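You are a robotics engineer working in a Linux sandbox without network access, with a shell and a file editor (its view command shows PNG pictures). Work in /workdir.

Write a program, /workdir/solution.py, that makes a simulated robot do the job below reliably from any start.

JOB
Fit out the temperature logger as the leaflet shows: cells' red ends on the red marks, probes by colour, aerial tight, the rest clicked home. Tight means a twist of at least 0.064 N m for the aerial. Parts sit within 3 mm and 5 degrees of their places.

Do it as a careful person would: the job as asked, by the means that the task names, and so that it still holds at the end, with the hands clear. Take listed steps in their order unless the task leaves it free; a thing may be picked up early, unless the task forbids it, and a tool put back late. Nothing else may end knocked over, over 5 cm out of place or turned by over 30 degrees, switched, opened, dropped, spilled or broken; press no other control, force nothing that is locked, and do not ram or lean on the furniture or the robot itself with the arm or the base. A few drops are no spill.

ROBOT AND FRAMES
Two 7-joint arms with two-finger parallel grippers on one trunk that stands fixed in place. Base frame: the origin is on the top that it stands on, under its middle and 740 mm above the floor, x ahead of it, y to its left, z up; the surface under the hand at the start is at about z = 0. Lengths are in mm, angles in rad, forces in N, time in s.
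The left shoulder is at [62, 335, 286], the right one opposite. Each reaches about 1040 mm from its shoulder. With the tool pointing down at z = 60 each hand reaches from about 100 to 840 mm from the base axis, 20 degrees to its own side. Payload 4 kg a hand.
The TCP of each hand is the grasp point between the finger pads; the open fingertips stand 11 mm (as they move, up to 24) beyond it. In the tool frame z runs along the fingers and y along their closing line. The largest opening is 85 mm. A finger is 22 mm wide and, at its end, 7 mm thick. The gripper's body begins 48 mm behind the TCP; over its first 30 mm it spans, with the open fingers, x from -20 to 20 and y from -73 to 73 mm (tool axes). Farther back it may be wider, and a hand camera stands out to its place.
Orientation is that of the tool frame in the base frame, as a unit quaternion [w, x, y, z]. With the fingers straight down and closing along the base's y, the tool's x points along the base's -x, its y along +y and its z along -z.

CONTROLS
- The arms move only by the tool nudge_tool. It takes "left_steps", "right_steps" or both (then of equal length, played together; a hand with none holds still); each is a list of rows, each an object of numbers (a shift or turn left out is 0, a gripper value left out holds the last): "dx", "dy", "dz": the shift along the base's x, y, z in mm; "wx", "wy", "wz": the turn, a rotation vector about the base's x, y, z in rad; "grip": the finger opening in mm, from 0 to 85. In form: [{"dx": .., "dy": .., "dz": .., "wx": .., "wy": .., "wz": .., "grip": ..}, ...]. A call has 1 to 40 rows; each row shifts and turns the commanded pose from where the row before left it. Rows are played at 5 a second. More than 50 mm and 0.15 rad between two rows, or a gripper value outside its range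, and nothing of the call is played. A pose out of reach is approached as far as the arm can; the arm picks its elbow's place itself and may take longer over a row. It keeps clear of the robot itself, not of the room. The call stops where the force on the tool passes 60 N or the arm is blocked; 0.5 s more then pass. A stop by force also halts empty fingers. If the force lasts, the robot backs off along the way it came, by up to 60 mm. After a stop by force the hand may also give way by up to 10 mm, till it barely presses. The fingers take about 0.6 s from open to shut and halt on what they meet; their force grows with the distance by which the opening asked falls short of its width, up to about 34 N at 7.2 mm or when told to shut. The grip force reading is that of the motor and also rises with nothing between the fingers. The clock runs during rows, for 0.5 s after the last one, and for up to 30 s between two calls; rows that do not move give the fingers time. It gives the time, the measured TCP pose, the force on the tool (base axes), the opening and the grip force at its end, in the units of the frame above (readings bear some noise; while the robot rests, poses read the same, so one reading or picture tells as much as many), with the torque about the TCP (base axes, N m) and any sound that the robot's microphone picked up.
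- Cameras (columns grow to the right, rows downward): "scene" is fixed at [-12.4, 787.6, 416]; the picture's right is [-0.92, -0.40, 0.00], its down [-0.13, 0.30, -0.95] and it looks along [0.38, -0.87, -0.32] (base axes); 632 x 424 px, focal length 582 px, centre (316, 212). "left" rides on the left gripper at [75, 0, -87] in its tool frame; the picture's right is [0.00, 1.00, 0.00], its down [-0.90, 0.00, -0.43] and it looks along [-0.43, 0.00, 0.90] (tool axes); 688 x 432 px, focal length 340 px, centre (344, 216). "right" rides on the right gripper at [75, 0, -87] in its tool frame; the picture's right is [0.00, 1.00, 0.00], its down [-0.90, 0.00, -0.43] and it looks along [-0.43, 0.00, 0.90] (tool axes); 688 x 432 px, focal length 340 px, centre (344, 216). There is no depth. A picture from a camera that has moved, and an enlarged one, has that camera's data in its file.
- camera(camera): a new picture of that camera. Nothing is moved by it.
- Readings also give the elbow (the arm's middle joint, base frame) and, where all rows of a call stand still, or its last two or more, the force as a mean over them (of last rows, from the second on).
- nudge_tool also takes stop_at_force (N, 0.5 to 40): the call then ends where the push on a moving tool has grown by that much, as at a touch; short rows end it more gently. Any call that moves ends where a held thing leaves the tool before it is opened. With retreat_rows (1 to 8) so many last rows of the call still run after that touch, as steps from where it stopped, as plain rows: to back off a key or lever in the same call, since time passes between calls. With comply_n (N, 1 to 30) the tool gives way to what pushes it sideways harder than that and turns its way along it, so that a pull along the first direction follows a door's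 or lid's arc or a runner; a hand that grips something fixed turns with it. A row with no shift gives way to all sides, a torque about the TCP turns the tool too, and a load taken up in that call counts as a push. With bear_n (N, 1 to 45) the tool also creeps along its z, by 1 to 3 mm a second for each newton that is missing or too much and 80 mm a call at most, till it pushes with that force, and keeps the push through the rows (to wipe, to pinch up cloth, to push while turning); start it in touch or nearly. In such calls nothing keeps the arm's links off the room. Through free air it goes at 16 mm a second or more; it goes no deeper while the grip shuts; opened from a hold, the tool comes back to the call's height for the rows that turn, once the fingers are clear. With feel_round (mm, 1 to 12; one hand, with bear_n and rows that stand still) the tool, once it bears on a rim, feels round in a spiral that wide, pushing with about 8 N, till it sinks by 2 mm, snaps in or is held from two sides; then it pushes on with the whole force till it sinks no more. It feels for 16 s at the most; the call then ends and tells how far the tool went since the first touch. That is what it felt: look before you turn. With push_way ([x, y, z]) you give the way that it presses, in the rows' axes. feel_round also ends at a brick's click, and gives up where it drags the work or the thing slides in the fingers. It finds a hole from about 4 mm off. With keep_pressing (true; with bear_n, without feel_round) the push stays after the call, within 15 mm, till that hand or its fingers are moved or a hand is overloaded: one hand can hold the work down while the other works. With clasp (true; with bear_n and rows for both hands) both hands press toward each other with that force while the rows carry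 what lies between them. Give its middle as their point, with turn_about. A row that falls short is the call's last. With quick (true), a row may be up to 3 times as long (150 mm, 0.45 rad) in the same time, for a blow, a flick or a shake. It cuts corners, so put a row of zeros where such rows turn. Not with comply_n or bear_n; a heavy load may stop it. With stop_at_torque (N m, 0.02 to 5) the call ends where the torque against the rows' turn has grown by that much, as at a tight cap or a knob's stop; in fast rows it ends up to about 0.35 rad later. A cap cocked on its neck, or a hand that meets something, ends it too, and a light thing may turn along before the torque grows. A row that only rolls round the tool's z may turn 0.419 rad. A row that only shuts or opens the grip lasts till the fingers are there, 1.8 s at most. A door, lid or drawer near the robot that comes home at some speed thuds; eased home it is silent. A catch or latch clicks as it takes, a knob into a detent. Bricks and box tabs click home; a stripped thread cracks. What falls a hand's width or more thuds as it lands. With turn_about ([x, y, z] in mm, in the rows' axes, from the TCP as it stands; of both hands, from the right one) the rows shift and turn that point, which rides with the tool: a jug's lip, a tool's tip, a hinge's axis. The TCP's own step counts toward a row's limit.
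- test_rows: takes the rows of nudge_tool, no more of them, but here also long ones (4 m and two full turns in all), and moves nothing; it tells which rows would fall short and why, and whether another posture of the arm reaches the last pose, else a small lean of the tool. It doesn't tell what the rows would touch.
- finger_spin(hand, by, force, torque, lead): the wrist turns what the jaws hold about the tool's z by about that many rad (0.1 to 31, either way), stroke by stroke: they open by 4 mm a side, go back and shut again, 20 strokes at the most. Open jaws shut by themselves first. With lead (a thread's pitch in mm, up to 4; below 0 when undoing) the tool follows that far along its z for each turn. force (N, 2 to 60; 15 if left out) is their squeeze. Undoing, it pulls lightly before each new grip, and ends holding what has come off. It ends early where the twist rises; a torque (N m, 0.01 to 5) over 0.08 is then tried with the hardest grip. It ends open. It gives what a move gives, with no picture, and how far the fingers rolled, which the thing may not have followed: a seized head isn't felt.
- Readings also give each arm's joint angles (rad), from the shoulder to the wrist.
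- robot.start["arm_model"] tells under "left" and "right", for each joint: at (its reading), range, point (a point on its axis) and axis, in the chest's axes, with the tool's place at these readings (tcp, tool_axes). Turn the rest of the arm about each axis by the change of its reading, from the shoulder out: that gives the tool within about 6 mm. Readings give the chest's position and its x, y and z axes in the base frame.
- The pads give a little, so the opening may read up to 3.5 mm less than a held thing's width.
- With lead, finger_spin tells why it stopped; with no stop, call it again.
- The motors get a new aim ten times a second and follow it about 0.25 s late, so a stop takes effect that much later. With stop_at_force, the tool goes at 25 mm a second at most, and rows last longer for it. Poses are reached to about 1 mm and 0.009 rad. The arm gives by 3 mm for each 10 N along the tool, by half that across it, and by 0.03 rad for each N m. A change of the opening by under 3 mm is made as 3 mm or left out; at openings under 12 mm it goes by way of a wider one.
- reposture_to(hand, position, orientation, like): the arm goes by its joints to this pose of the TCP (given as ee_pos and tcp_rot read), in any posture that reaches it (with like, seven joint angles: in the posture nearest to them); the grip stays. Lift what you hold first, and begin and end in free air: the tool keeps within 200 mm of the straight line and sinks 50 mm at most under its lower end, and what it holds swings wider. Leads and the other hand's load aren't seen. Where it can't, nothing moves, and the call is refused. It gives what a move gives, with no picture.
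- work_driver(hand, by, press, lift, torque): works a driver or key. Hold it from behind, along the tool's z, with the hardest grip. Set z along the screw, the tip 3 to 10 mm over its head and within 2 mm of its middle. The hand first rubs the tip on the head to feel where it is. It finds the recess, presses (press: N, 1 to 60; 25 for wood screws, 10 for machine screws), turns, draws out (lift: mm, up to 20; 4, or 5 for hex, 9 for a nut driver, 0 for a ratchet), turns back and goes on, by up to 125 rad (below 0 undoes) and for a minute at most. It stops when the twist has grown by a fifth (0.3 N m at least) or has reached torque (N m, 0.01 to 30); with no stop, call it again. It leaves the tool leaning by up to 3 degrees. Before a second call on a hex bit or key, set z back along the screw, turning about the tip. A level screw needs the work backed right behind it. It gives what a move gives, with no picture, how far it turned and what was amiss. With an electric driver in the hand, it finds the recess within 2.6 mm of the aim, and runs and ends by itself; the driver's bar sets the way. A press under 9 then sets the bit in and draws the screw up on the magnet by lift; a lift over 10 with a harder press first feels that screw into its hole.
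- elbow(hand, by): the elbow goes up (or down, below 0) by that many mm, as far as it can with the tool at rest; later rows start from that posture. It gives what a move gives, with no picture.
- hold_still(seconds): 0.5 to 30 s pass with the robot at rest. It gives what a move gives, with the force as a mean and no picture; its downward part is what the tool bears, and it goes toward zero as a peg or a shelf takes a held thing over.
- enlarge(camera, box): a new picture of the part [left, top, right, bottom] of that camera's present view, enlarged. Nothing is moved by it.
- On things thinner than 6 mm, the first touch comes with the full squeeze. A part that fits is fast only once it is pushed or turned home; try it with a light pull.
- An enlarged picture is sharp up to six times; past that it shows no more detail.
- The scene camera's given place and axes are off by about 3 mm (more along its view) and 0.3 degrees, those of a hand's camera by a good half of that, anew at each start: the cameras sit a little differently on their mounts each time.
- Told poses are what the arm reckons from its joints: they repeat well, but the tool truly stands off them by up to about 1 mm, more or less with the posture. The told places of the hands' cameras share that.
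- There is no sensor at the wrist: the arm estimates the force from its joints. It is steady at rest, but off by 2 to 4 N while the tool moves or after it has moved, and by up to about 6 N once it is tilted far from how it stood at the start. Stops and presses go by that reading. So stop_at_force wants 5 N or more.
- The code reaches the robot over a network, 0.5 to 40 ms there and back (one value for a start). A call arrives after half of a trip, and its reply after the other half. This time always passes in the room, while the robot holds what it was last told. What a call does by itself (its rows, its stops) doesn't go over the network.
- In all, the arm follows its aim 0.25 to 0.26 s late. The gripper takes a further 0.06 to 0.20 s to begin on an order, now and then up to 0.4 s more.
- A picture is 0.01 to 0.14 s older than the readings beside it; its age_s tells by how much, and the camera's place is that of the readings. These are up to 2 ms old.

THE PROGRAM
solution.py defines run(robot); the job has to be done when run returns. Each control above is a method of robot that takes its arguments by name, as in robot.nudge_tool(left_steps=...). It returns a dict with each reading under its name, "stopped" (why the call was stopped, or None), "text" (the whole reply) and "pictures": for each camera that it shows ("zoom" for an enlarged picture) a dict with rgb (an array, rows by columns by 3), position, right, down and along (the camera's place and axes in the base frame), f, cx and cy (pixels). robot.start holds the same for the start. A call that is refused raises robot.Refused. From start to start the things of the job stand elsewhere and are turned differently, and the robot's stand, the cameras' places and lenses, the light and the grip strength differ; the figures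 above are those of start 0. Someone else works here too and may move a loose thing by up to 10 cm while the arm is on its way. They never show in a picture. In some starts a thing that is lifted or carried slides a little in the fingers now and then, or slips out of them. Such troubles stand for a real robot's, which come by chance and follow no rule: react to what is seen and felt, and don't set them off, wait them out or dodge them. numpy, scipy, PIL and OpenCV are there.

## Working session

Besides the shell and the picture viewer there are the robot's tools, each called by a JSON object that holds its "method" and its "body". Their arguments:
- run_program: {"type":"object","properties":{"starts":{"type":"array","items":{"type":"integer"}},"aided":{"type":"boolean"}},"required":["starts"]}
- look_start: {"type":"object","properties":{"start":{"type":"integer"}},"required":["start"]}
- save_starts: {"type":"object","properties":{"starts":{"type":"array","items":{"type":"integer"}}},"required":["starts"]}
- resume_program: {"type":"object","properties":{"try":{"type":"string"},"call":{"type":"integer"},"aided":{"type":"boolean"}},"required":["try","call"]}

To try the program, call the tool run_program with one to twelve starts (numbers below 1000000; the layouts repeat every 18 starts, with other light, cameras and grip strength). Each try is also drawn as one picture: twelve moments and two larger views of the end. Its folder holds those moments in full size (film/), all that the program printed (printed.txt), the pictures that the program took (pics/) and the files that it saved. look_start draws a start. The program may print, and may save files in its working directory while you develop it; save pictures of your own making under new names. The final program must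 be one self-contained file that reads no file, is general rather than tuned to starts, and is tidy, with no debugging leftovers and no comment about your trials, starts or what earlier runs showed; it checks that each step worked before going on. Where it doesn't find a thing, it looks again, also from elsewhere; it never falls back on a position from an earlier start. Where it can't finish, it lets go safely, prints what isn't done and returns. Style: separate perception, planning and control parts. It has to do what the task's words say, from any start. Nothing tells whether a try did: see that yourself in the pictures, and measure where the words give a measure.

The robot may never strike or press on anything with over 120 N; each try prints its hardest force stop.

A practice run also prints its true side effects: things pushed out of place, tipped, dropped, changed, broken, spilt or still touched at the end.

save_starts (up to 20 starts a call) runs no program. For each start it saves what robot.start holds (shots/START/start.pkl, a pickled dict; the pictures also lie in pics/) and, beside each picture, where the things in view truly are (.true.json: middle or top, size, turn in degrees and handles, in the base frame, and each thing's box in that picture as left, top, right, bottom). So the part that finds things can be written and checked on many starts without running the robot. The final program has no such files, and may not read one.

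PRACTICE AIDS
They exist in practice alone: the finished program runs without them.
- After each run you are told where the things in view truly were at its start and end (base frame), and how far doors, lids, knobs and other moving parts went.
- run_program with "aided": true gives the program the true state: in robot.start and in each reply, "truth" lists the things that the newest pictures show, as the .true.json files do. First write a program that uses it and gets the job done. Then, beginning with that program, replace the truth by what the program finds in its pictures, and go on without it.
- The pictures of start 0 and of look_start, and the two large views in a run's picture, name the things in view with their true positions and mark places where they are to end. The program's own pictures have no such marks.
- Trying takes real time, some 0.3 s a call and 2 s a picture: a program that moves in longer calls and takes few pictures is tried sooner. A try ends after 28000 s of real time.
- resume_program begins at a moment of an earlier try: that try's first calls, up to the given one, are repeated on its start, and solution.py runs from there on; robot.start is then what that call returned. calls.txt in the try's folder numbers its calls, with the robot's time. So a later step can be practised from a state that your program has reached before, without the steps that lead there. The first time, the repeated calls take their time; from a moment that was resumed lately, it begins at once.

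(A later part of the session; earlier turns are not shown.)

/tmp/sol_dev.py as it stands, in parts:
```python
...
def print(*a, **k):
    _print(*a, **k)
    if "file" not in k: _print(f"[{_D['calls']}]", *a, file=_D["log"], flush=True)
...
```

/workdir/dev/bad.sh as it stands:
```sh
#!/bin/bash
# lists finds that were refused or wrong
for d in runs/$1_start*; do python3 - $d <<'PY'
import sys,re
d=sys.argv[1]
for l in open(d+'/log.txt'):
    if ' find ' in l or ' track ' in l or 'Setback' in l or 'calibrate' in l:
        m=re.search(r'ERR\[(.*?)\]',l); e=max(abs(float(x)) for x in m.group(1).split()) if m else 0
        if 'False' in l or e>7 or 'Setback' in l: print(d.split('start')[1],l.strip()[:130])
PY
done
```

```bash
cd /workdir && bash dev/sum.sh 032; bash dev/bad.sh 032; grep -n -i "stick" runs/032_start127/log.txt | head -30
```

```text
123 103:Setback: the first cell slipped out of the fingers.; 282:Setback: the display slipped out of the fingers.; 347:memory stick(34,34) cost3.22; 385:memory stick(45,45) cost3.07; 451:aerial(0,0) touch10.1; 453:felt[-0.3, -0.3, 5.2] clicks0; -17.98@0.07; T0.56@0.07; T0.04@0.10; 469:misfit aerial 0.60 1.95 0.00 True ; 502:purple probe(0,0) touch12.9; 504:felt[-0.5, 0.1, 1.0] clicks1; 547:green probe(0,0) touch12.3; 549:felt[0.4, 0.0, 0.4] clicks1; 593:yellow probe(0,0) touch13.6; 595:felt[-0.2, -0.2, 1.3] clicks1; 640:red probe(11,11) touch12.0; 642:felt[0.4, -0.5, -0.0] clicks1
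125 108:miss find display 0.27; 117:miss find display 0.22; 263:cover(4,0) SLID; 371:memory stick(56,34) cost3.05; -17.98@0.07; T0.56@0.07; T0.04@0.10; 494:purple probe(0,0) touch10.9; 496:felt[-0.2, 0.1, 0.7] clicks1; 593:yellow probe(11,11) touch13.3; 595:felt[0.1, -0.4, 1.2] clicks1; 640:red probe(0,0) touch12.5; 642:felt[-0.2, -0.5, 0.4] clicks1; 662:miss track display 0.22; 662:inspected display 0.00 0.00 0.00 False 
126 346:memory stick(56,34) touch10.1; 348:felt[1.6, -0.1, 0.4] clicks1; -17.98@0.07; T0.38@0.07; T0.04@0.10
127 344:memory stick(58,34) cost3.47; 369:memory stick(58,34) touch10.3; 371:felt[-5.9, 2.8, 2.4] clicks0; 373:memory stick(58,34) noclick2.0; 375:felt[-5.5, -1.3, 0.6] clicks0; 393:pressed memory stick [ 2.4  1.1 -6.5] ; 471:aerial(0,0) touch9.2; 473:felt[-0.2, 0.0, 3.9] clicks0; -16.06@0.07; T2.50@0.07; -0.80@0.10; T0.04@0.10; 577:green probe(0,0) touch12.4; 579:felt[-0.3, 0.1, 0.5] clicks1; 665:red probe(11,11) SLID; 675:red probe(11,11) noclick6.4; 677:felt[-1.6, 2.2, 5.1] clicks0; 749:red probe(56,34) touch16.1; 751:felt[1.3, -3.3, -2.0] clicks1
128 347:Setback: the memory stick slipped out of the fingers.; 369:memory stick(57,34) cost3.08; 394:memory stick(57,34) touch11.3; 396:felt[0.3, -2.0, 0.4] clicks1; 407:misfit memory stick 0.51 0.35 0.05 True ; -16.58@0.07; T1.99@0.07; T0.04@0.10; 546:green probe(0,0) touch12.0; 548:felt[-0.4, -0.4, -0.3] clicks1; 592:yellow probe(11,11) touch9.8; 594:felt[-0.1, 0.6, 0.3] clicks1
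129 448:Setback: the aerial has slid in the fingers.; -16.06@0.07; T2.51@0.07; T0.04@0.10; 530:purple probe(0,0) touch12.1; 532:felt[-0.1, 0.0, 0.3] clicks1; 578:green probe(0,0) touch12.3; 580:felt[0.7, -0.6, 0.3] clicks1
123 [103] Setback: the first cell slipped out of the fingers.
123 [282] Setback: the display slipped out of the fingers.
125 [59 82s] find first cell [344.7 393.1  13.8] tilt90 0.56 True <6v> ERR[ 0.7  2.1 -9.2] #5
125 [68 107s] find display [ 270.1 -123.    25.7] tilt101 0.24 False <3v> ERR[16.1  1.  13.7] #21
125 [81 133s] find display [475.8 426.8  30.8] tilt90 0.38 True <3v> ERR[221.8 550.8  18.8] #25
125 [90 142s] find display [484.7 422.1  17.5] tilt103 0.15 False <3v> ERR[230.7 546.1   5.5] #26
125 [99 152s] find display [474.  447.4  31.8] tilt83 0.35 True <3v> ERR[220.  571.4  19.8] #30
125 [108 163s] find display [479.4 438.2  27.2] tilt97 0.27 False <3v> ERR[225.4 562.2  15.2] #31
125 [117 176s] find display [355.9 245.6  74.6] tilt85 0.22 False <3v> ERR[101.9 369.6  62.6] #36
125 [662 1022s] track display [220.9  86.7  40.8] tilt0 0.22 False <3v> ERR[-0.1  1.7  0.8] #123
126 [63 95s] find first cell [342.9 309.2  15.1] tilt90 0.55 True <6v> ERR[ 0.9  0.2 -7.9] #5
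126 [85 139s] track first cell [345.7 309.4  14.3] tilt90 0.44 True <3v> ERR[ 3.7  0.4 -8.7] #22
128 [347] Setback: the memory stick slipped out of the fingers.
129 [61 85s] find first cell [341.4 289.6  15.9] tilt90 0.50 True <6v> ERR[ 0.4 -1.4 -7.1] #5
129 [61 85s] find second cell [316.5 190.   13.2] tilt90 0.42 True <6v> ERR[-0.5 -5.  -9.8] #6
129 [61 85s] find battery board [315.4 259.8   5. ] tilt0 0.19 False <6v> ERR[-52.6   9.8] #14
129 [70 109s] find battery board [ 496.7 -159.1    5. ] tilt0 0.02 False <3v> ERR[ 128.7 -409.1] #19
129 [70 109s] find display [ 475.1 -279.8   77.9] tilt80 0.39 True <3v> ERR[197.1 -95.8  60.9] #20
129 [90 137s] track first cell [340.5 290.3  15.4] tilt90 0.46 True <4v> ERR[-0.5 -0.7 -7.6] #22
129 [90 137s] track second cell [316.3 192.   13.2] tilt90 0.36 True <5v> ERR[-0.7 -3.  -9.8] #23
129 [90 137s] track display [ 473.8 -278.7   76.6] tilt90 0.03 False <4v> ERR[195.8 -94.7  59.6] #31
129 [90 137s] find display [ 420.4 -200.2   41.3] tilt101 0.27 False <4v> ERR[142.4 -16.2  24.3] #32
129 [90 137s] find battery board [322.4 258.4   4.8] tilt0 0.23 True <6v> ERR[-45.6   8.4] #34
129 [448] Setback: the aerial has slid in the fingers.
12:[63 98s] find memory stick [ 331.9 -249.4    8.8] tilt90 0.60 True <6v> ERR[-1.1  1.6  2.8] #8
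19:[72 121s] track memory stick [ 331.8 -251.5    5.4] tilt93 0.59 True <2v> ERR[-1.2 -0.5 -0.6] #15
110:[317 471s] find memory stick [ 332.8 -250.1    6.9] tilt90 0.58 True <3v> ERR[-0.2  0.9  0.9] #55
111:[317 471s] misfit memory stick 415.31 -41.50 1.57 False 
112:[317 471s] move memory stick right w19 cost 0.90 (0.03,0.00) lean 5,0 gaps 31,31 to [ 468.1 -391.9    6. ] 
113:[322 484s] track memory stick [ 332.8 -250.     6.8] tilt90 0.58 True <1v> ERR[-0.2  1.   0.8] #56
114:[325 489s] pick at memory stick [-0.2  0.4 -0.8]r[0.  0.4 0.3] [-0.5, 0.0, -0.7] 
116:[344 512s] find memory stick [ 461.5 -399.7    7.4] tilt91 0.57 True <3v> ERR[0.5 1.3 1.4] #57
117:[344 512s] misfit memory stick 604.40 -40.95 1.97 False 
118:[344 512s] move memory stick right w19 cost 3.47 (0.80,0.77) lean 58,34 gaps 31,31 to [186.7 138.7  36.8] 
119:[347 518s] track memory stick [ 460.7 -400.7    7.4] tilt91 0.61 True <1v> ERR[-0.3  0.3  1.4] #58
120:[352 525s] pick at memory stick [ 0.  -0.4 -0.2]r[ 0.1  0.  -0. ] [0.0, -0.9, -0.4] 
122:[361 545s] in hand memory stick firm [-0.8  0.3 -0.5] ry-0.0 0.53 ERR[-0.5  1.   1.1] slid [0.7 0.3 1.8] ry-0.0 0.26 ERR[-0.4  1.  -1.7]  #59
135:[386 596s] find memory stick [184.8 137.8  53.6] tilt6 0.63 True <3v> ERR[0.8 0.8 0.6] #62
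136:[386 596s] misfit memory stick 1.72 5.45 0.11 False 
139:[393 614s] pressed memory stick [ 2.4  1.1 -6.5] 
141:[404 623s] track memory stick [186.3 138.6  48.4] tilt0 0.45 True <3v> ERR[0.3 0.6 0.4] #64
142:[404 623s] misfit memory stick 0.45 0.29 0.01 True 
281:[771 1316s] track memory stick [186.8 139.1  48.5] tilt0 0.53 True <3v> ERR[0.8 1.1 0.5] #119
282:[771 1316s] inspected memory stick 0.37 0.44 0.00 True 
```

```bash
cd /workdir && head -50 runs/032_start129/log.txt | cut -c1-200; ls runs/032_start129 | head -50
```

```text
[2 9s] parked left 0.60 [63.2, 336.9, 707.1] [-0.03, -0.002, 0.613, 1.627, -0.002, 1.517, -0.932] 
[12 20s] parked right 1.79 [10.1, -468.0, 680.1] [1.152, -0.37, 1.349, 1.632, 0.358, 1.593, -1.379] 
[14 27s] reposture right 0.24 0.31 [-0.314, 0.01, 0.323, 1.616, 0.0, 1.515, -0.932] 
[23 36s] find case [279.1   9.   28.2] tilt0 0.56 True <6v> ERR[-0.9 -3.4] #1
[23 36s] find leaflet [586.9 -28.5 133.6] tilt0 0.70 True <6v> ERR[ 1.4 -2. ] #2
[41 61s] calibrate case [278.5  10.5  28.2] tilt0 0.68 [ 1.4 -1.3 -3.4] <6v> ERR[-1.5 -1.8] #3
[43 66s] parked left 0.01 [64.2, 340.0, 706.0] [-0.621, 0.021, 0.01, 1.6, 0.003, 1.517, -0.941] 
[61 85s] calibrate case [278.6  10.5  28.2] tilt0 0.66 [0.3 1.  0.8] <6v> ERR[-1.3 -1.9] #4
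[61 85s] find first cell [341.4 289.6  15.9] tilt90 0.50 True <6v> ERR[ 0.4 -1.4 -7.1] #5
[61 85s] find second cell [316.5 190.   13.2] tilt90 0.42 True <6v> ERR[-0.5 -5.  -9.8] #6
[61 85s] find cover [413.  240.   25.4] tilt0 0.75 True <6v> ERR[ 1.  -1.  -0.6] #7
[61 85s] find memory stick [ 438.2 -171.7   14. ] tilt107 0.53 True <6v> ERR[ 0.2 -1.7  1. ] #8
[61 85s] find purple probe [ 419.9 -270.5   57.9] tilt0 0.36 True <6v> ERR[ 0.9 -1.5  2.9] #9
[61 85s] find green probe [ 404.1 -196.7   57.3] tilt0 0.51 True <6v> ERR[ 1.1 -2.7  2.3] #10
[61 85s] find yellow probe [ 427.5 -307.5   58.1] tilt0 0.44 True <6v> ERR[-0.5 -1.5  3.1] #11
[61 85s] find red probe [ 411.4 -232.9   57.5] tilt0 0.46 True <6v> ERR[ 0.4 -1.9  2.5] #12
[61 85s] find probe board [ 358.6 -264.5   13.3] tilt0 0.48 True <6v> ERR[-0.4 -1.5] #13
[61 85s] find battery board [315.4 259.8   5. ] tilt0 0.19 False <6v> ERR[-52.6   9.8] #14
[70 109s] track purple probe [ 419.7 -269.6   56.1] tilt0 0.61 True <3v> ERR[ 0.7 -0.6  1.1] #15
[70 109s] track green probe [ 403.3 -195.4   55.7] tilt0 0.62 True <3v> ERR[ 0.3 -1.4  0.7] #16
[70 109s] track red probe [ 411.5 -232.6   56.1] tilt0 0.67 True <3v> ERR[ 0.5 -1.6  1.1] #17
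[70 109s] track probe board [ 358.3 -263.4   13.1] tilt0 0.44 True <3v> ERR[-0.7 -0.4] #18
[70 109s] find battery board [ 496.7 -159.1    5. ] tilt0 0.02 False <3v> ERR[ 128.7 -409.1] #19
[70 109s] find display [ 475.1 -279.8   77.9] tilt80 0.39 True <3v> ERR[197.1 -95.8  60.9] #20
[70 109s] find aerial [ 373.6 -311.8   53.7] tilt0 0.78 True <3v> ERR[ 0.6 -1.8  0.7] #21
[81 127s] parked right 0.10 [64.0, -339.1, 706.9] [-0.532, 0.017, 0.103, 1.606, 0.002, 1.518, -0.93] 
[90 137s] track first cell [340.5 290.3  15.4] tilt90 0.46 True <4v> ERR[-0.5 -0.7 -7.6] #22
[90 137s] track second cell [316.3 192.   13.2] tilt90 0.36 True <5v> ERR[-0.7 -3.  -9.8] #23
[90 137s] track cover [413.2 239.5  25.1] tilt0 0.74 True <4v> ERR[ 1.2 -1.5 -0.9] #24
[90 137s] track memory stick [ 438.2 -171.9   13.7] tilt106 0.53 True <5v> ERR[ 0.2 -1.9  0.7] #25
[90 137s] track purple probe [ 419.8 -270.2   57.7] tilt0 0.54 True <3v> ERR[ 0.8 -1.2  2.7] #26
[90 137s] track green probe [ 403.9 -196.1   57.7] tilt0 0.55 True <4v> ERR[ 0.9 -2.1  2.7] #27
[90 137s] track yellow probe [ 427.7 -306.9   56.7] tilt0 0.45 True <3v> ERR[-0.3 -0.9  1.7] #28
[90 137s] track red probe [ 411.5 -233.    57.9] tilt0 0.53 True <3v> ERR[ 0.5 -2.   2.9] #29
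[90 137s] track probe board [ 358.6 -264.5   13.3] tilt0 0.45 True <4v> ERR[-0.4 -1.5] #30
[90 137s] track display [ 473.8 -278.7   76.6] tilt90 0.03 False <4v> ERR[195.8 -94.7  59.6] #31
[90 137s] find display [ 420.4 -200.2   41.3] tilt101 0.27 False <4v> ERR[142.4 -16.2  24.3] #32
[90 137s] track aerial [ 373.8 -312.    55.6] tilt0 0.80 True <4v> ERR[ 0.8 -2.   2.6] #33
[90 137s] find battery board [322.4 258.4   4.8] tilt0 0.23 True <6v> ERR[-45.6   8.4] #34
[99 148s] find battery board [368.2 248.8   4.7] tilt0 0.41 True <3v> ERR[ 0.2 -1.2] #35
[99 148s] track first cell [341.  290.2  22.7] tilt90 0.64 True <3v> ERR[ 0.  -0.8 -0.3] #36
[99 148s] track cover [413.1 239.6  25.3] tilt0 0.70 True <3v> ERR[ 1.1 -1.4 -0.7] #37
[101 153s] parked left 0.13 [62.9, 340.9, 705.9] [-0.763, 0.024, -0.127, 1.602, 0.002, 1.517, -0.937] 
[112 164s] track memory stick [ 438.1 -170.5   12.4] tilt104 0.57 True <3v> ERR[ 0.1 -0.5 -0.6] #38
[112 164s] track purple probe [ 419.3 -269.9   55.6] tilt0 0.59 True <3v> ERR[ 0.3 -0.9  0.6] #39
[112 164s] track green probe [ 403.3 -195.7   56.7] tilt0 0.55 True <2v> ERR[ 0.3 -1.7  1.7] #40
[112 164s] track yellow probe [ 427.6 -307.    56.2] tilt0 0.62 True <3v> ERR[-0.4 -1.   1.2] #41
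[112 164s] track red probe [ 411.3 -232.7   56.4] tilt0 0.63 True <3v> ERR[ 0.3 -1.7  1.4] #42
[112 164s] track probe board [ 358.5 -263.4   12.8] tilt0 0.48 True <2v> ERR[-0.5 -0.4] #43
[112 164s] track aerial [ 373.3 -311.9   53.5] tilt0 0.75 True <3v> ERR[ 0.3 -1.9  0.5] #44
calls.txt
events.pkl
film
film.png
log.txt
o001_find_case.jpg
o002_find_leaflet.jpg
o003_calibrate_case.jpg
o004_calibrate_case.jpg
o005_find_first_cell.jpg
o006_find_second_cell.jpg
o007_find_cover.jpg
o008_find_memory_stick.jpg
o009_find_purple_probe.jpg
o010_find_green_probe.jpg
o011_find_yellow_probe.jpg
o012_find_red_probe.jpg
o013_find_probe_board.jpg
o014_find_battery_board.jpg
o015_track_purple_probe.jpg
o016_track_green_probe.jpg
o017_track_red_probe.jpg
o018_track_probe_board.jpg
o019_find_battery_board.jpg
o020_find_display.jpg
o021_find_aerial.jpg
o022_track_first_cell.jpg
o023_track_second_cell.jpg
o024_track_cover.jpg
o025_track_memory_stick.jpg
o026_track_purple_probe.jpg
o027_track_green_probe.jpg
o028_track_yellow_probe.jpg
o029_track_red_probe.jpg
o030_track_probe_board.jpg
o031_track_display.jpg
o032_find_display.jpg
o033_track_aerial.jpg
o034_find_battery_board.jpg
o035_find_battery_board.jpg
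o036_track_first_cell.jpg
o037_track_cover.jpg
o038_track_memory_stick.jpg
o039_track_purple_probe.jpg
o040_track_green_probe.jpg
o041_track_yellow_probe.jpg
o042_track_red_probe.jpg
o043_track_probe_board.jpg
o044_track_aerial.jpg
o045_find_display.jpg
```

```bash
cd /workdir && sed -n 118,145p runs/032_start127/log.txt | cut -c1-220; sed -n 385,396p runs/032_start127/trace.txt | cut -c1-260; cat dev/log.py | head -120
```

```text
[344 512s] move memory stick right w19 cost 3.47 (0.80,0.77) lean 58,34 gaps 31,31 to [186.7 138.7  36.8] 
[347 518s] track memory stick [ 460.7 -400.7    7.4] tilt91 0.61 True <1v> ERR[-0.3  0.3  1.4] #58
[352 525s] pick at memory stick [ 0.  -0.4 -0.2]r[ 0.1  0.  -0. ] [0.0, -0.9, -0.4] 
[353 527s] gripped 20.10 19 
[361 545s] in hand memory stick firm [-0.8  0.3 -0.5] ry-0.0 0.53 ERR[-0.5  1.   1.1] slid [0.7 0.3 1.8] ry-0.0 0.26 ERR[-0.4  1.  -1.7]  #59
[361 545s] track case [171.8 111.8  28.7] tilt0 0.37 True <2v> ERR[-3.1  1.5] #60
[361 545s] aim [ 2.1 -0.7 -0.4]r[-0.   0.  -0.1] 
[369 555s] touch [-0.2  0.2 10.3] [-1.1, -1.3, -0.8] 
[370 564s] reply nudge_tool None stopped in row 3 (right hand): it sank and bears again, or is held from two sides; the commanded pose is now the measured one {'the right tool went since the first touch': [-5.7, 2.3, -7.
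[370 564s] bore [160.5 148.6  70.1]r[ 23.2 136.  -11. ] [2.1, -0.5, 0.7] 
[371 565s] felt [-5.9  2.8  2.4] [2.2, -0.4, 0.5] 0 
[372 567s] bore [160.  149.1  69.5]r[ 23.1 134.9 -11.1] [0.1, -2.3, 19.0] 
[373 568s] pushed [-6.   3.3  2. ] [1.1, -1.3, 8.6] 0 
[374 585s] reply nudge_tool None None {'the right tool went since the first touch': [0.5, -4.5, -1.6]} 
[374 585s] bore [160.8 144.5  68.3]r[ 22.5 132.5  -6.3] [0.1, -3.8, 6.7] 
[375 586s] felt [-5.5 -1.3  0.6] [0.7, -2.6, 2.6] 0 
[386 596s] track case [172.7 111.7  28.7] tilt0 0.72 True <3v> ERR[-2.1  1.4] #61
[386 596s] find memory stick [184.8 137.8  53.6] tilt6 0.63 True <3v> ERR[0.8 0.8 0.6] #62
[386 596s] misfit memory stick 1.72 5.45 0.11 False 
[392 613s] reply nudge_tool snap None {} 
[392 613s] bore [189.8 140.8  93.2]r[-136.7  116.6   -0.4] [-0.1, -6.6, 32.9] 
[393 614s] pressed memory stick [ 2.4  1.1 -6.5] 
[404 623s] track case [172.8 111.2  28.7] tilt0 0.67 True <3v> ERR[-2.1  0.9] #63
[404 623s] track memory stick [186.3 138.6  48.4] tilt0 0.45 True <3v> ERR[0.3 0.6 0.4] #64
[404 623s] misfit memory stick 0.45 0.29 0.01 True 
[413 631s] find aerial [ 232.9 -191.2   55.3] tilt0 0.78 True <3v> ERR[-0.1 -0.2  2.3] #65
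[413 631s] track purple probe [ 287.  -160.4   57.5] tilt0 0.61 True <3v> ERR[ 0.  -0.4  2.5] #66
[413 631s] track yellow probe [ 286.8 -198.4   57.5] tilt0 0.65 True <3v> ERR[-0.2 -0.4  2.5] #67
385 596.5 nudge_tool right 7 [115.5 -52.7   1. ] [85.0]  -> [275.0, 131.2, 156.4] F [-1.3, 0.8, -1.5] T [0.03, -0.15, -0.05] gap 85.1 J [0.613, 0.831, -0.977, 1.487, 0.719, 1.211, 0.401]  
386 596.5 enlarge right    {'box': [64, 9, 364, 197]}
387 596.5 test_rows right 30 [-88.7   7.4 -41.3]  
388 606.2 nudge_tool right 30 [-88.7   7.4 -40.6] [0.0]  -> [185.7, 139.5, 115.1] F [1.3, -1.2, 1.8] T [0.28, 0.29, -0.03] gap 0.0 J [1.276, 0.627, -0.051, 1.644, 0.042, 0.873, -2.763]  
389 607.3 nudge_tool right 3 [ 0.6 -0.9 -0. ]   -> [186.2, 138.9, 115.2] F [0.6, -0.9, 0.7] T [0.22, 0.15, -0.07] gap 0.0 J [1.274, 0.625, -0.051, 1.646, 0.042, 0.873, -2.761]  
390 609.8 nudge_tool right 9 [  0.1  -0.3 -19.1]  {'stop_at_force': 5} -> [187.0, 140.3, 99.5] F [-1.1, -0.1, 2.0] T [0.17, 0.07, 0.03] gap 0.0 J [1.276, 0.649, -0.047, 1.662, 0.044, 0.827, -2.754]  stopped in row 9 (right hand): the force on the tool changed 
391 610.9 nudge_tool right 3 [-0.7 -1.7 -3.4]  {'stop_at_force': 5} -> [186.9, 139.9, 99.4] F [1.6, -0.5, 4.8] T [0.29, 0.41, 0.01] gap 0.0 J [1.272, 0.649, -0.049, 1.665, 0.04, 0.826, -2.751]  
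392 613.0 nudge_tool right 8 [0 0 0]  {'bear_n': 33, 'push_way': [0, 0, -1]} -> [189.8, 140.8, 93.2] F [-0.1, -6.6, 32.9] T [-0.15, -0.13, 0.17] gap 0.0 J [1.276, 0.661, -0.042, 1.665, 0.042, 0.812, -2.749] snap 
393 614.1 nudge_tool right 3 [0.  0.  9.3]   -> [188.7, 139.7, 93.6] F [1.2, -0.8, 16.1] T [-0.24, 0.02, 0.1] gap 0.0 J [1.281, 0.66, -0.037, 1.667, 0.038, 0.813, -2.751]  
394 615.7 nudge_tool right 5 [-2.4 -1.1 21.5]   -> [183.7, 137.4, 107.3] F [-1.1, -0.1, -0.2] T [0.17, -0.05, 0.05] gap 0.0 J [1.274, 0.637, -0.045, 1.658, 0.023, 0.855, -2.74]  
395 616.8 nudge_tool right 3 [2.6 1.2 7.8]   -> [186.6, 138.5, 114.6] F [-0.7, 0.5, -0.1] T [-0.03, 0.05, -0.02] gap 0.0 J [1.281, 0.627, -0.037, 1.646, 0.031, 0.873, -2.747]  
396 616.8 test_rows right 6 [36.3 81.  46.5]  

# ---- development logging (not in the final build)
import pickle, time as _time
np.set_printoptions(precision=1, suppress=True, linewidth=200)
_D = dict(n=0, t=0, truth={}, calls=0, log=open("log.txt", "w"), saves=0)
def _f(v):
    if isinstance(v, Thing): return v.name
    if isinstance(v, Move):
        l = lambda T: round(math.degrees(angle_between(-Z, T[:3, 2])))
        return f"{v.side} w{v.width} cost {v.cost:.2f} ({v.pick.cost:.2f},{v.put.cost:.2f}) lean {l(v.pick.tool)},{l(v.put.tool)} gaps {v.pick.gap},{v.put.gap} to {v.goal[:3,3]}"
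    if isinstance(v, np.ndarray) and v.shape == (4, 4): return f"{v[:3,3]}r{np.degrees(rotvec(v))}"
    if isinstance(v, (float, np.floating)): return f"{v:.2f}"
    if isinstance(v, list) and v and isinstance(v[0], View): return f"<{len(v)}v>"
    return str(v)[:260]
def _save(tag, thing, pose, views):
    _D["saves"] += 1
    ims = []
    for v in views[:3]:
        im = (255 * (v.rgb / 255.) ** 0.7).astype(np.uint8)
        if pose is not None:
            o = Outline(thing.kind, pose, v, [])
            for uv in v.project(o.points): cv2.circle(im, tuple((uv * 16).round().astype(int)), 14, (0, 255, 0), -1, cv2.LINE_AA, 4)
        ims.append(im)
    cv2.imwrite(f"o{_D['saves']:03d}_{tag}_{thing.name.replace(' ', '_')}.jpg", np.hstack(ims)[..., ::-1])
    return _D["saves"]
_NAMES = {"first cell": "lithium cell", "second cell": "lithium cell", "cover": "battery cover", "display": "display module", "case": "logger case", "leaflet": "logger leaflet"}
def _err(thing, pose):
    c = _D["truth"].get(_NAMES.get(thing.name, thing.name))
    if not c or pose is None: return ""
    m = carry(pose, thing.kind.centre) if thing.kind.level is None else pose[:3, 3]
    t = min(c, key=lambda t: np.linalg.norm(m - t["centre"]))
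    return f"ERR{m - t['centre']}" if thing.kind.level is None else f"ERR{(m - t['centre'])[:2]}"
def note(tag, *v):
    extra = ""
    if tag in ("find", "track", "calibrate"):
        extra = _err(v[0], v[1]); extra += f" #{_save(tag, v[0], v[1], v[-1])}"
        v = (v[0], None if v[1] is None else carry(v[1], v[0].kind.centre), None if v[1] is None else f"tilt{math.degrees(angle_between(Z, v[1][:3,2])):.0f}", *v[2:])
    if tag == "in hand":
        held, tool, firm, slid, took, views = v; k = held.kind; was = inverse(tool) @ held.pose
        def d(sg):
            a = inverse(tool) @ sg.pose
            return f"{carry(a, k.centre) - carry(was, k.centre)} ry{np.degrees(rotvec(a @ inverse(was)))[1]:.1f} {sg.support:.2f} {_err(held, sg.pose)}"
        best = slid if took else firm
        extra = f"#{_save('hand', held, best.pose, views)}"
        v = (held, "firm", d(firm), "slid", d(slid), "SLID" if took else "")
    line = f"[{_D['calls']} {_D['t']:.0f}s] {tag} " + " ".join(map(_f, v)) + " " + extra
    print(line, file=_D["log"], flush=True)
    if tag in ("short", "no way"): print(line[:200])
def heard(name, arguments, reply):
    _D["calls"] += 1; _D["t"] = reply.get("time_s", _D["t"])
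    if "pictures" in reply and name in ("camera", "enlarge"):
        seen = {}
        for t in reply.get("truth", []): seen.setdefault(t["name"], []).append(t)
        _D["truth"].update(seen)
    if name == "test_rows":
        if "short" in reply["text"]: note("test_rows", reply["text"])
    elif reply.get("heard") or (reply.get("stopped") and "stop_at_force" not in arguments) or "feel_round" in arguments:
        note("reply", name, reply.get("heard"), reply.get("stopped"), {k: v for k, v in reply.items() if not k.startswith(("left_", "right_", "left j", "right j", "chest", "truth", "pictures", "text", "time_s", "stopped", "heard", "stops so"))})
_print = print
def print(*a, **k):
    _print(*a, **k)
    if "file" not in k: _print(f"[{_D['calls']}]", *a, file=_D["log"], flush=True)
_trace = open("trace.txt", "w"); _events = open("events.pkl", "wb")
_heard = heard
def heard(name, arguments, reply):
    _heard(name, arguments, reply)
    side = next((s for s in ("left", "right") if f"{s}_steps" in arguments), arguments.get("hand") or arguments.get("camera"))
    rows = arguments.get(f"{side}_steps", [])
    tot = np.array([[r.get(k, 0) for k in ("dx", "dy", "dz")] for r in rows]).sum(0) if rows else ""
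    grip = [r["grip"] for r in rows if "grip" in r]
    opts = {k: v for k, v in arguments.items() if not k.endswith("_steps") and k not in ("hand", "camera", "like", "orientation")}
    g = lambda k: reply.get(f"{side}_{k}")
    _print(_D["calls"], f"{_D['t']:.1f}", name, side, len(rows) or "", tot, grip or "", opts or "", *(() if name in ("test_rows", "camera", "enlarge") else ("->", g("ee_pos"), "F", g("contact_force"), "T", g("wrist_torque"), "gap", g("finger_gap"), "J", g("joint angles"), reply.get("heard") or "", str(reply.get("stopped") or "")[:90])), file=_trace, flush=True)
_view_init = View.__init__
def _vi(self, *a):
    _view_init(self, *a); self.call = _D["calls"]; self.gap = a[3]
View.__init__ = _vi
def _dump(what, scene, thing, views, **k):
    things = [scene.case, scene.leaflet, *scene.boards, *scene.parts]
    pickle.dump(dict(what=what, n=_D["saves"] + 1, name=thing.name, k=k, truth=dict(_D["truth"]),
        held=(thing.pose if what == 'regauge' else None), things={t.name: (t.pose, t.fast, t.fitted) for t in things},
        views=[dict(call=v.call, told=v.told, focal=v.focal, centre=v.centre, tool=v.tool, held=[(t.name, t.pose) for t in v.hand[1:]], gap=v.gap, cast=v.camera.cast, error=v.camera.error) for v in views]), _events); _events.flush()
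def _wrap(name):
    old = getattr(Scene, name)
    def new(self, thing, views, *a, **k):
        _dump(name, self, thing, views, a=a, kw=k); return old(self, thing, views, *a, **k)
    setattr(Scene, name, new)
for _n in ("find", "track", "regauge"):
    if hasattr(Scene, _n): _wrap(_n)
```

```bash
cd /workdir && sed -n 225,280p runs/032_start127/log.txt | cut -c1-200
```

```text
[617 1057s] aim [ 0.6 -0.1  0.3]r[ 0.  -0.1  0. ] 
[626 1069s] touch [-0.3  0.3  7.2] [0.8, -0.8, 1.1] 
[627 1071s] reply nudge_tool snap None {} 
[627 1071s] bore [116.6  84.8  65.6]r[133.7 120.    0. ] [-0.1, -6.2, 21.8] 
[628 1072s] pushed [-0.4  0.2  1.1] [-0.3, -2.6, 8.8] 1 
[639 1086s] track case [172.8 111.8  28.5] tilt0 0.67 True <3v> ERR[-2.1  1.5] #100
[639 1086s] track yellow probe [116.9  83.9  66.7] tilt0 0.62 True <3v> ERR[-0.1 -0.1  1.7] #101
[639 1086s] misfit yellow probe 0.20 0.79 0.00 True 
[649 1096s] find red probe [ 287.8 -122.1   56.9] tilt0 0.69 True <3v> ERR[0.8 0.9 1.9] #102
[649 1096s] track probe board [ 229.1 -140.6   13.2] tilt0 0.48 True <3v> ERR[0.1 0.4] #103
[649 1096s] misfit red probe 251.42 -9.02 0.00 False 
[649 1096s] move red probe right w15.8 cost 1.04 (0.05,0.16) lean 11,11 gaps 27.8,27.8 to [103.3  48.6  36.6] 
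[652 1103s] track red probe [ 287.7 -122.1   56.9] tilt0 0.51 True <1v> ERR[0.7 0.9 1.9] #104
[657 1114s] pick at red probe [-0.1 -0.5  0.1]r[-0.2  0.   0.2] [0.2, 0.4, -0.2] 
[658 1115s] gripped 15.80 15.80 
[665 1124s] in hand red probe firm [0.4 0.9 0.3] ry0.0 0.11 ERR[ 0.7 -0.5  1.3] slid [2.9 2.7 7.1] ry8.2 0.28 ERR[ 4.9 -0.6 -4.9] SLID #105
[665 1124s] track case [172.8 111.5  28.5] tilt0 0.68 True <2v> ERR[-2.1  1.2] #106
[665 1124s] aim [-1.9 -2.5 -7.8]r[-0.  -8.2 -0. ] 
[673 1135s] touch [0.2 0.1 7.7] [-1.8, 1.0, -0.1] 
[674 1137s] bore [97.9 49.1 80. ]r[-175.5  -37.    -4.8] [0.9, -4.3, 21.6] 
[675 1138s] pushed [1.2 0.4 6.4] [2.0, -0.5, 6.3] 0 
[676 1155s] reply nudge_tool None None {'the right tool went since the first touch': [-2.8, 1.4, -1.3]} 
[676 1155s] bore [94.6 50.3 78.7]r[-175.7  -38.1   -4.9] [2.0, -3.7, 6.8] 
[677 1156s] felt [-1.6  2.2  5.1] [1.9, -2.7, 3.2] 0 
[688 1170s] track case [172.8 112.   28.5] tilt0 0.61 True <3v> ERR[-2.   1.7] #107
[688 1170s] find red probe [124.   72.1  45. ] tilt90 0.49 True <3v> ERR[0.  1.1 1. ] #108
[688 1170s] misfit red probe 31.11 -21.00 1.57 False 
[688 1170s] move red probe left w15.8 cost 1.76 (0.60,0.07) lean 11,11 gaps 22.8,27.8 to [320.   10.6   7.9] 
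[690 1182s] parked right 1.93 [8.9, -542.8, 644.9] [1.293, -0.56, 1.229, 1.628, 0.524, 1.698, -1.616] 
[692 1189s] reposture right 0.54 0.27 [-0.363, 0.014, 0.276, 1.611, 0.0, 1.522, -0.935] 
[696 1196s] track red probe [124.5  71.9  45. ] tilt90 0.41 True <1v> ERR[0.5 0.9 1. ] #109
[703 1206s] pick at red probe [-0.1 -0.4  0.1]r[-0.1 -0.  -0.4] [0.1, 0.9, -0.3] 
[704 1207s] gripped 15.80 15.80 
[715 1229s] parked left 0.87 [54.0, 353.0, 705.8] [-1.501, 0.066, -0.915, 1.585, 0.049, 1.515, -0.988] 
[717 1233s] reposture left 0.57 0.33 [-0.953, 0.028, -0.332, 1.599, 0.014, 1.517, -0.953] 
[726 1242s] find red probe [320.8  40.2  10.1] tilt90 0.57 True <3v> ERR[0.8 1.2 2.1] #110
[726 1242s] misfit red probe 217.61 -55.95 1.57 False 
[726 1242s] move red probe left w15.8 cost 2.90 (0.81,0.77) lean 56,34 gaps 27.8,27.8 to [103.3  48.8  36.6] 
[730 1255s] track red probe [321.1  41.9  10.1] tilt90 0.55 True <1v> ERR[1.1 2.9 2.1] #111
[735 1262s] pick at red probe [ 0.5 -0.2  0.2]r[0.1 0.1 0.4] [-0.4, 0.4, 0.3] 
[736 1264s] gripped 15.50 15.80 
[743 1273s] in hand red probe firm [ 0.  -0.5  0. ] ry-0.0 0.45 ERR[ 1.3 -1.6  2.4] slid [-0.2 -0.5  0.8] ry-0.0 0.45 ERR[ 0.9 -1.1  1.9]  #112
[743 1273s] track case [173.1 112.5  28.2] tilt0 0.50 True <2v> ERR[-1.8  2.3] #113
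[743 1273s] aim [ 0.4 -0.   0.6]r[ 0.   0.2 -0. ] 
[749 1281s] touch [-0.2  0.6 16.1] [-0.6, -0.5, 1.7] 
[750 1293s] reply nudge_tool snap stopped in row 3 (left hand): it sank and bears again, or is held from two sides; the commanded pose is now the measured one {'the left tool went since the first touc
[750 1293s] bore [112.8  35.4  67.4]r[-140.8   69.8   47.8] [-0.8, -0.1, 2.1] 
[751 1294s] felt [ 1.3 -3.3 -2. ] [-1.1, 0.6, 1.4] 1 
[762 1308s] track case [172.9 112.3  28.3] tilt0 0.62 True <3v> ERR[-1.9  2. ] #114
[762 1308s] track red probe [103.3  49.1  66.3] tilt0 0.64 True <3v> ERR[0.3 1.1 1.3] #115
[762 1308s] misfit red probe 0.16 0.46 0.00 True 
[771 1316s] find case [173.  111.9  28.6] tilt0 0.55 True <3v> ERR[-1.9  1.7] #116
[771 1316s] track cover [218.5  94.2  52.9] tilt0 0.74 True <3v> ERR[0.5 0.2 0.9] #117
[771 1316s] inspected cover 0.14 0.31 0.00 True 
[771 1316s] track display [155.9  59.2  41. ] tilt1 0.45 True <3v> ERR[0.9 0.2 1. ] #118
[771 1316s] inspected display 0.43 0.37 0.01 True 
```

```bash
cd /workdir && ls runs/032_start127 | grep -E "o10[4-6]"; ls runs/032_start127/pics | grep -E "^66[0-9]"; sed -n 658,678p runs/032_start127/trace.txt | cut -c1-200
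```

```text
o104_track_red_probe.jpg
o105_hand_red_probe.jpg
o106_track_case.jpg
667_right.json
667_right.png
668_zoom.json
668_zoom.png
658 1115.0 nudge_tool right 3 [0 0 0] [0.0]  -> [284.5, -121.7, 57.1] F [0.2, 0.4, -0.2] T [-0.02, 0.25, -0.11] gap 15.8 J [1.143, 0.461, 0.312, 2.431, 0.115, 0.15, -1.0]  
659 1116.8 nudge_tool right 6 [ 0.  0. 22.]   -> [284.6, -121.4, 79.1] F [0.7, 0.8, -1.1] T [0.01, 0.19, -0.1] gap 15.8 J [1.164, 0.386, 0.332, 2.409, 0.124, 0.244, -0.998]  
660 1116.8 test_rows right 11 [-184.2  168.8   18.3]  
661 1118.2 nudge_tool right 4 [ 0.   0.  47.1]   -> [284.6, -122.0, 126.0] F [1.8, 1.0, -0.7] T [0.06, 0.25, 0.03] gap 15.8 J [1.21, 0.239, 0.365, 2.351, 0.157, 0.45, -1.012]  
662 1122.7 nudge_tool right 20 [-184.2  169.4    0.2]   -> [101.1, 48.3, 126.4] F [0.8, -2.1, -1.5] T [0.37, 0.22, 0.01] gap 15.8 J [1.744, 0.386, 0.185, 2.087, 0.185, 0.606, -1.306]  
663 1124.0 nudge_tool right 4 [ -0.7  -0.9 -29. ]   -> [100.0, 46.8, 97.7] F [-0.4, 0.4, -0.9] T [0.09, 0.06, -0.11] gap 15.8 J [1.759, 0.447, 0.197, 2.129, 0.201, 0.501, -1.34]  
664 1124.0 camera right    
665 1124.0 enlarge right    {'box': [158, 143, 533, 379]}
666 1126.1 nudge_tool right 4 [-3.7  1.5 -1.1]   -> [95.7, 48.7, 96.8] F [-0.3, -1.0, -0.1] T [0.2, 0.05, -0.1] gap 15.8 J [1.548, 0.468, 0.049, 2.051, 0.047, 0.602, -1.127]  
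667 1127.2 nudge_tool right 3 [ 0.6 -0.4 -5.7]   -> [96.7, 48.4, 90.7] F [0.6, 0.4, -0.8] T [0.15, 0.13, -0.07] gap 15.8 J [1.546, 0.482, 0.049, 2.058, 0.047, 0.581, -1.127]  
668 1128.3 nudge_tool right 3 [-0.4 -0.1  0.4]   -> [96.7, 48.5, 90.7] F [0.6, 0.4, -0.8] T [0.18, 0.12, -0.07] gap 15.8 J [1.546, 0.482, 0.049, 2.058, 0.047, 0.581, -1.127]  
669 1129.5 nudge_tool right 3 [-0.4 -0.2  0.4]   -> [95.9, 47.8, 91.5] F [1.0, 0.2, -1.9] T [0.16, 0.16, -0.17] gap 15.8 J [1.548, 0.478, 0.049, 2.059, 0.047, 0.583, -1.129]  
670 1130.6 nudge_tool right 3 [ 0.4  0.5 -0.4]   -> [96.7, 48.6, 90.7] F [0.0, -0.5, -1.2] T [0.24, 0.1, -0.1] gap 15.8 J [1.557, 0.478, 0.054, 2.065, 0.054, 0.571, -1.136]  
671 1131.7 nudge_tool right 3 [-0.4 -0.3  0.4]   -> [96.5, 48.4, 91.5] F [0.0, 2.0, -0.7] T [-0.17, 0.12, -0.11] gap 15.8 J [1.536, 0.476, 0.042, 2.063, 0.042, 0.576, -1.119]  
672 1133.5 nudge_tool right 9 [ -0.2  -0.1 -17.9]  {'stop_at_force': 5} -> [96.6, 48.5, 81.3] F [0.3, 1.0, 0.1] T [0.05, 0.08, 0.09] gap 15.8 J [1.546, 0.501, 0.049, 2.066, 0.049, 0.552, -1.127]  stop
673 1134.6 nudge_tool right 5 [-0.3 -0.2 -7.7]  {'stop_at_force': 5} -> [96.5, 48.4, 81.3] F [-1.8, 1.0, -0.1] T [-0.02, -0.07, -0.01] gap 15.8 J [1.546, 0.501, 0.047, 2.068, 0.047, 0.552, -1.127]  st
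674 1136.8 nudge_tool right 8 [0 0 0]  {'bear_n': 22, 'push_way': [0, 0, -1]} -> [97.9, 49.1, 80.0] F [0.9, -4.3, 21.6] T [0.02, -0.02, -0.08] gap 15.8 J [1.546, 0.504, 0.051, 2.066, 0.049, 0.546, -1.
675 1137.9 nudge_tool right 3 [0.  0.  5.9]   -> [97.5, 48.7, 80.0] F [2.0, -0.5, 6.3] T [0.0, 0.03, -0.08] gap 15.8 J [1.548, 0.504, 0.051, 2.068, 0.051, 0.546, -1.131]  
676 1154.6 nudge_tool right 3 [0 0 0]  {'bear_n': 22, 'push_way': [0, 0, -1], 'feel_round': 3} -> [94.6, 50.3, 78.7] F [2.0, -3.7, 6.8] T [-0.14, 0.22, -0.05] gap 15.8 J [1.55, 0.513, 0.045, 2.058, 0.
677 1155.7 nudge_tool right 3 [0.  0.  1.4]   -> [94.7, 50.5, 78.7] F [1.9, -2.7, 3.2] T [0.07, 0.11, -0.06] gap 15.8 J [1.545, 0.511, 0.044, 2.059, 0.047, 0.552, -1.129]  
678 1157.5 nudge_tool right 3 [0 0 0] [27.8]  -> [94.7, 50.5, 78.7] F [0.4, -0.8, -0.9] T [0.17, 0.15, -0.07] gap 27.7 J [1.546, 0.511, 0.044, 2.059, 0.047, 0.553, -1.129]  
```

View /workdir/runs/032_start127/o105_hand_red_probe.jpg

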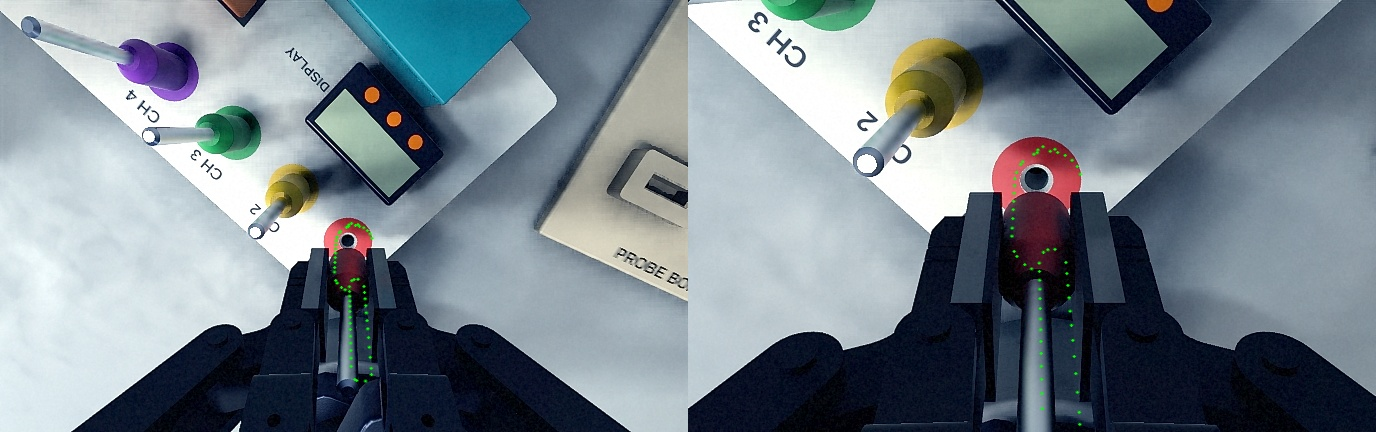

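```bash
cd /workdir && grep -h -H "in hand" runs/02[4-9]_*/log.txt runs/03*_*/log.txt | grep SLID | sed 's/runs\///; s/\/log.txt//' | cut -c1-220; echo; echo LOW; grep -H "in hand" runs/02[4-9]_*/log.txt runs/03*_*/log.txt | grep -v SLID | python3 -c "
import sys,re
n=0
for l in sys.stdin:
    n+=1
    m=re.search(r'ry\S+ (\S+) ERR',l)
    if m and float(m.group(1))<0.3: print(l.strip().replace('runs/','').replace('/log.txt','')[:200])
print(n)"; ls dev
```

```text
024_start98:[345 577s] in hand cover firm [3.4 1.4 2.6] ry0.0 0.45 ERR[ 2.4 -0.5  2.4] slid [-0.4  0.8  5.7] ry-0.0 0.59 ERR[-1.4 -1.4 -0.7] SLID #62
029_start114:[440 802s] in hand aerial firm [ 0.5 -0.2  0.4] ry0.0 0.35 ERR[-0.4 -0.3  1.4] slid [ 1.5 -0.4  4.1] ry0.0 0.53 ERR[-0.2 -1.2 -2.3] SLID #71
029_start117:[528 908s] in hand aerial firm [0.6 0.1 0.5] ry0.0 0.14 ERR[ 0.7  0.3 24.4] slid [ 5.6 -0.6 23.2] ry-7.2 0.64 ERR[0.3 5.3 1.6] SLID #82
032_start125:[263 366s] in hand cover firm [0.2 2.2 0.1] ry-0.0 0.38 ERR[ 0.2 -2.7 15.2] slid [ 1.8 -0.5 13.3] ry-0.0 0.55 ERR[0.6 0.3 2. ] SLID #65
032_start127:[665 1124s] in hand red probe firm [0.4 0.9 0.3] ry0.0 0.11 ERR[ 0.7 -0.5  1.3] slid [2.9 2.7 7.1] ry8.2 0.28 ERR[ 4.9 -0.6 -4.9] SLID #105

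LOW
025_start103:[563 971s] in hand yellow probe firm [ 0.7 -0.3  0.6] ry-0.0 0.26 ERR[-0.3  0.5  1.7] slid [-0.1 -0.3  5.9] ry-0.0 0.29 ERR[-1.   0.2 -3.7]  #118
025_start103:[608 1034s] in hand red probe firm [0.6 0.4 0.5] ry0.0 0.14 ERR[ 0.1 -0.   1.8] slid [-0.5  0.3  2.6] ry-0.0 0.16 ERR[-0.9  0.3 -0.3]  #125
025_start103:[639 1090s] in hand red probe firm [ 0.7 -0.   0.6] ry0.0 0.24 ERR[0.4 0.1 2.7] slid [-0.4 -0.1  2.7] ry0.0 0.26 ERR[-0.7  0.4  0.6]  #129
031_start121:[555 915s] in hand red probe firm [-0.  -0.6 -0. ] ry-0.0 0.22 ERR[0.5 0.3 2.1] slid [-1.1 -0.6  2.1] ry-0.0 0.22 ERR[-0.6  0.5  0. ]  #98
353
acc.pkl
aer.py
am.py
arm0.py
ba0.py
ba1.py
bad.sh
cache
cal0.pkl
cols.pkl
common.py
data.py
drop.py
e1.py
e2.py
e3.py
e4.py
e5.py
e6.py
e7.py
ev.py
f1.py
f10.py
f2.py
f3.py
f4.py
f5.py
f6.py
f7.py
f8.py
f9.py
fitmodel.py
g1.py
g2.py
gp.py
grid.py
h1.py
h2.py
h3.py
lg.sh
lib0.py
list.py
list2.py
log.py
m1.py
m2.py
m3.py
m4.py
m5.py
m6.py
meas.py
mont.py
p1.py
p2.py
p3.py
p4.py
p5.py
par.sh
stock.py
sub.py
sum.sh
t1.py
t10.py
t11.py
t12.py
t13.py
t2.py
t3.py
t4.py
t5.py
t6.py
t7.py
t8.py
t9.py
tk.py
w1.py
wt.py
```

```bash
cd /workdir && cat dev/f6.py; cat dev/h3.py | head -60; python3 -c "
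import cv2,numpy as np
im=cv2.imread('runs/032_start127/pics/668_zoom.png')[...,::-1]
for y in (195,200,210,225,240,255,270):
    print(y,[tuple(int(v) for v in im[y,x]) for x in (318,325,335,347,360,370,376)])
hsv=cv2.cvtColor(im.astype(np.float32),cv2.COLOR_RGB2HSV)
print(hsv[195:275:10,325:375:10,0].round())
"
```

```text
exec(open('/workdir/dev/ev.py').read())
d='/workdir/runs/'+sys.argv[1]; EV=events(d)
for n in map(int,sys.argv[2:]):
    e=[e for e in EV if e['n']==n][0]
    sc,by,V=restore(d,e); th=by[e['name']]; res={}
    def note(tag,thing,pose,support,found,views): res.update(pose=pose,support=support)
    sc.find(th,V,*e['k']['a'],**e['k']['kw']); print(n,e['name'],err(e,th,res['pose']).round(1),res['support'],res['pose'] is not None and round(math.degrees(angle_between(Z,res['pose'][:3,2]))))
exec(open('/workdir/dev/ev.py').read())
for d in sorted(glob.glob('/workdir/runs/%s_start*'%os.environ.get('PAT','01[69]')))[int(sys.argv[1])::2]:
    E=events(d); out=[]
    for i,e in enumerate(E):
        if e['what']!='regauge': continue
        sc,by,V=restore(d,e); _,_,W=restore(d,E[i+1]); kind=by[e['name']].kind
        held=Thing(e['name'],kind,e['held'])
        for v in W: v.hand[1:]=[Thing(e['name'],kind,e['held'])]
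        def note(tag,held,tool,firm,best,took,views):
            f=lambda s:'%s%.2f'%(err(e,held,s.pose).round(1),s.support)
            if took: out.append(f"{e['name']} {f(firm)}>{f(best)} ry{np.degrees(rotvec(best.pose@inverse(held.pose))@tool[:3,1]):.0f}")
            elif np.abs(err(e,held,firm.pose)).max()>3.3: out.append(f"({e['name']} {f(firm)} not {f(best)})")
        sc.regauge(held,W)
    print(d[-2:],' | '.join(out),flush=True)
195 [(236, 238, 222), (255, 208, 46), (190, 146, 56), (130, 99, 22), (193, 157, 27), (158, 170, 168), (144, 161, 169)]
200 [(229, 238, 232), (223, 231, 225), (124, 107, 31), (121, 103, 21), (79, 73, 21), (152, 167, 176), (141, 158, 165)]
210 [(31, 34, 20), (42, 44, 20), (104, 90, 30), (125, 107, 26), (78, 71, 19), (37, 38, 15), (13, 19, 16)]
225 [(11, 15, 16), (13, 17, 16), (93, 83, 30), (122, 102, 22), (70, 64, 16), (16, 19, 10), (11, 15, 14)]
240 [(5, 8, 10), (8, 13, 8), (102, 91, 30), (124, 104, 21), (74, 68, 15), (17, 20, 7), (3, 6, 6)]
255 [(2, 2, 1), (10, 11, 8), (100, 88, 25), (130, 108, 20), (78, 69, 16), (19, 20, 4), (0, 1, 0)]
270 [(2, 4, 1), (6, 6, 1), (103, 87, 14), (135, 112, 14), (110, 92, 15), (32, 29, 4), (5, 6, 1)]
[[ 47.  40.  43.  40.  46.]
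 [ 52.  51.  49.  50.  56.]
 [ 93.  51.  50.  51.  60.]
 [165.  50.  48.  51.  60.]
 [135.  49.  48.  50.  62.]
 [120.  49.  49.  51.  56.]
 [ 80.  50.  49.  49.  58.]
 [ 60.  51.  48.  49.  58.]]
```

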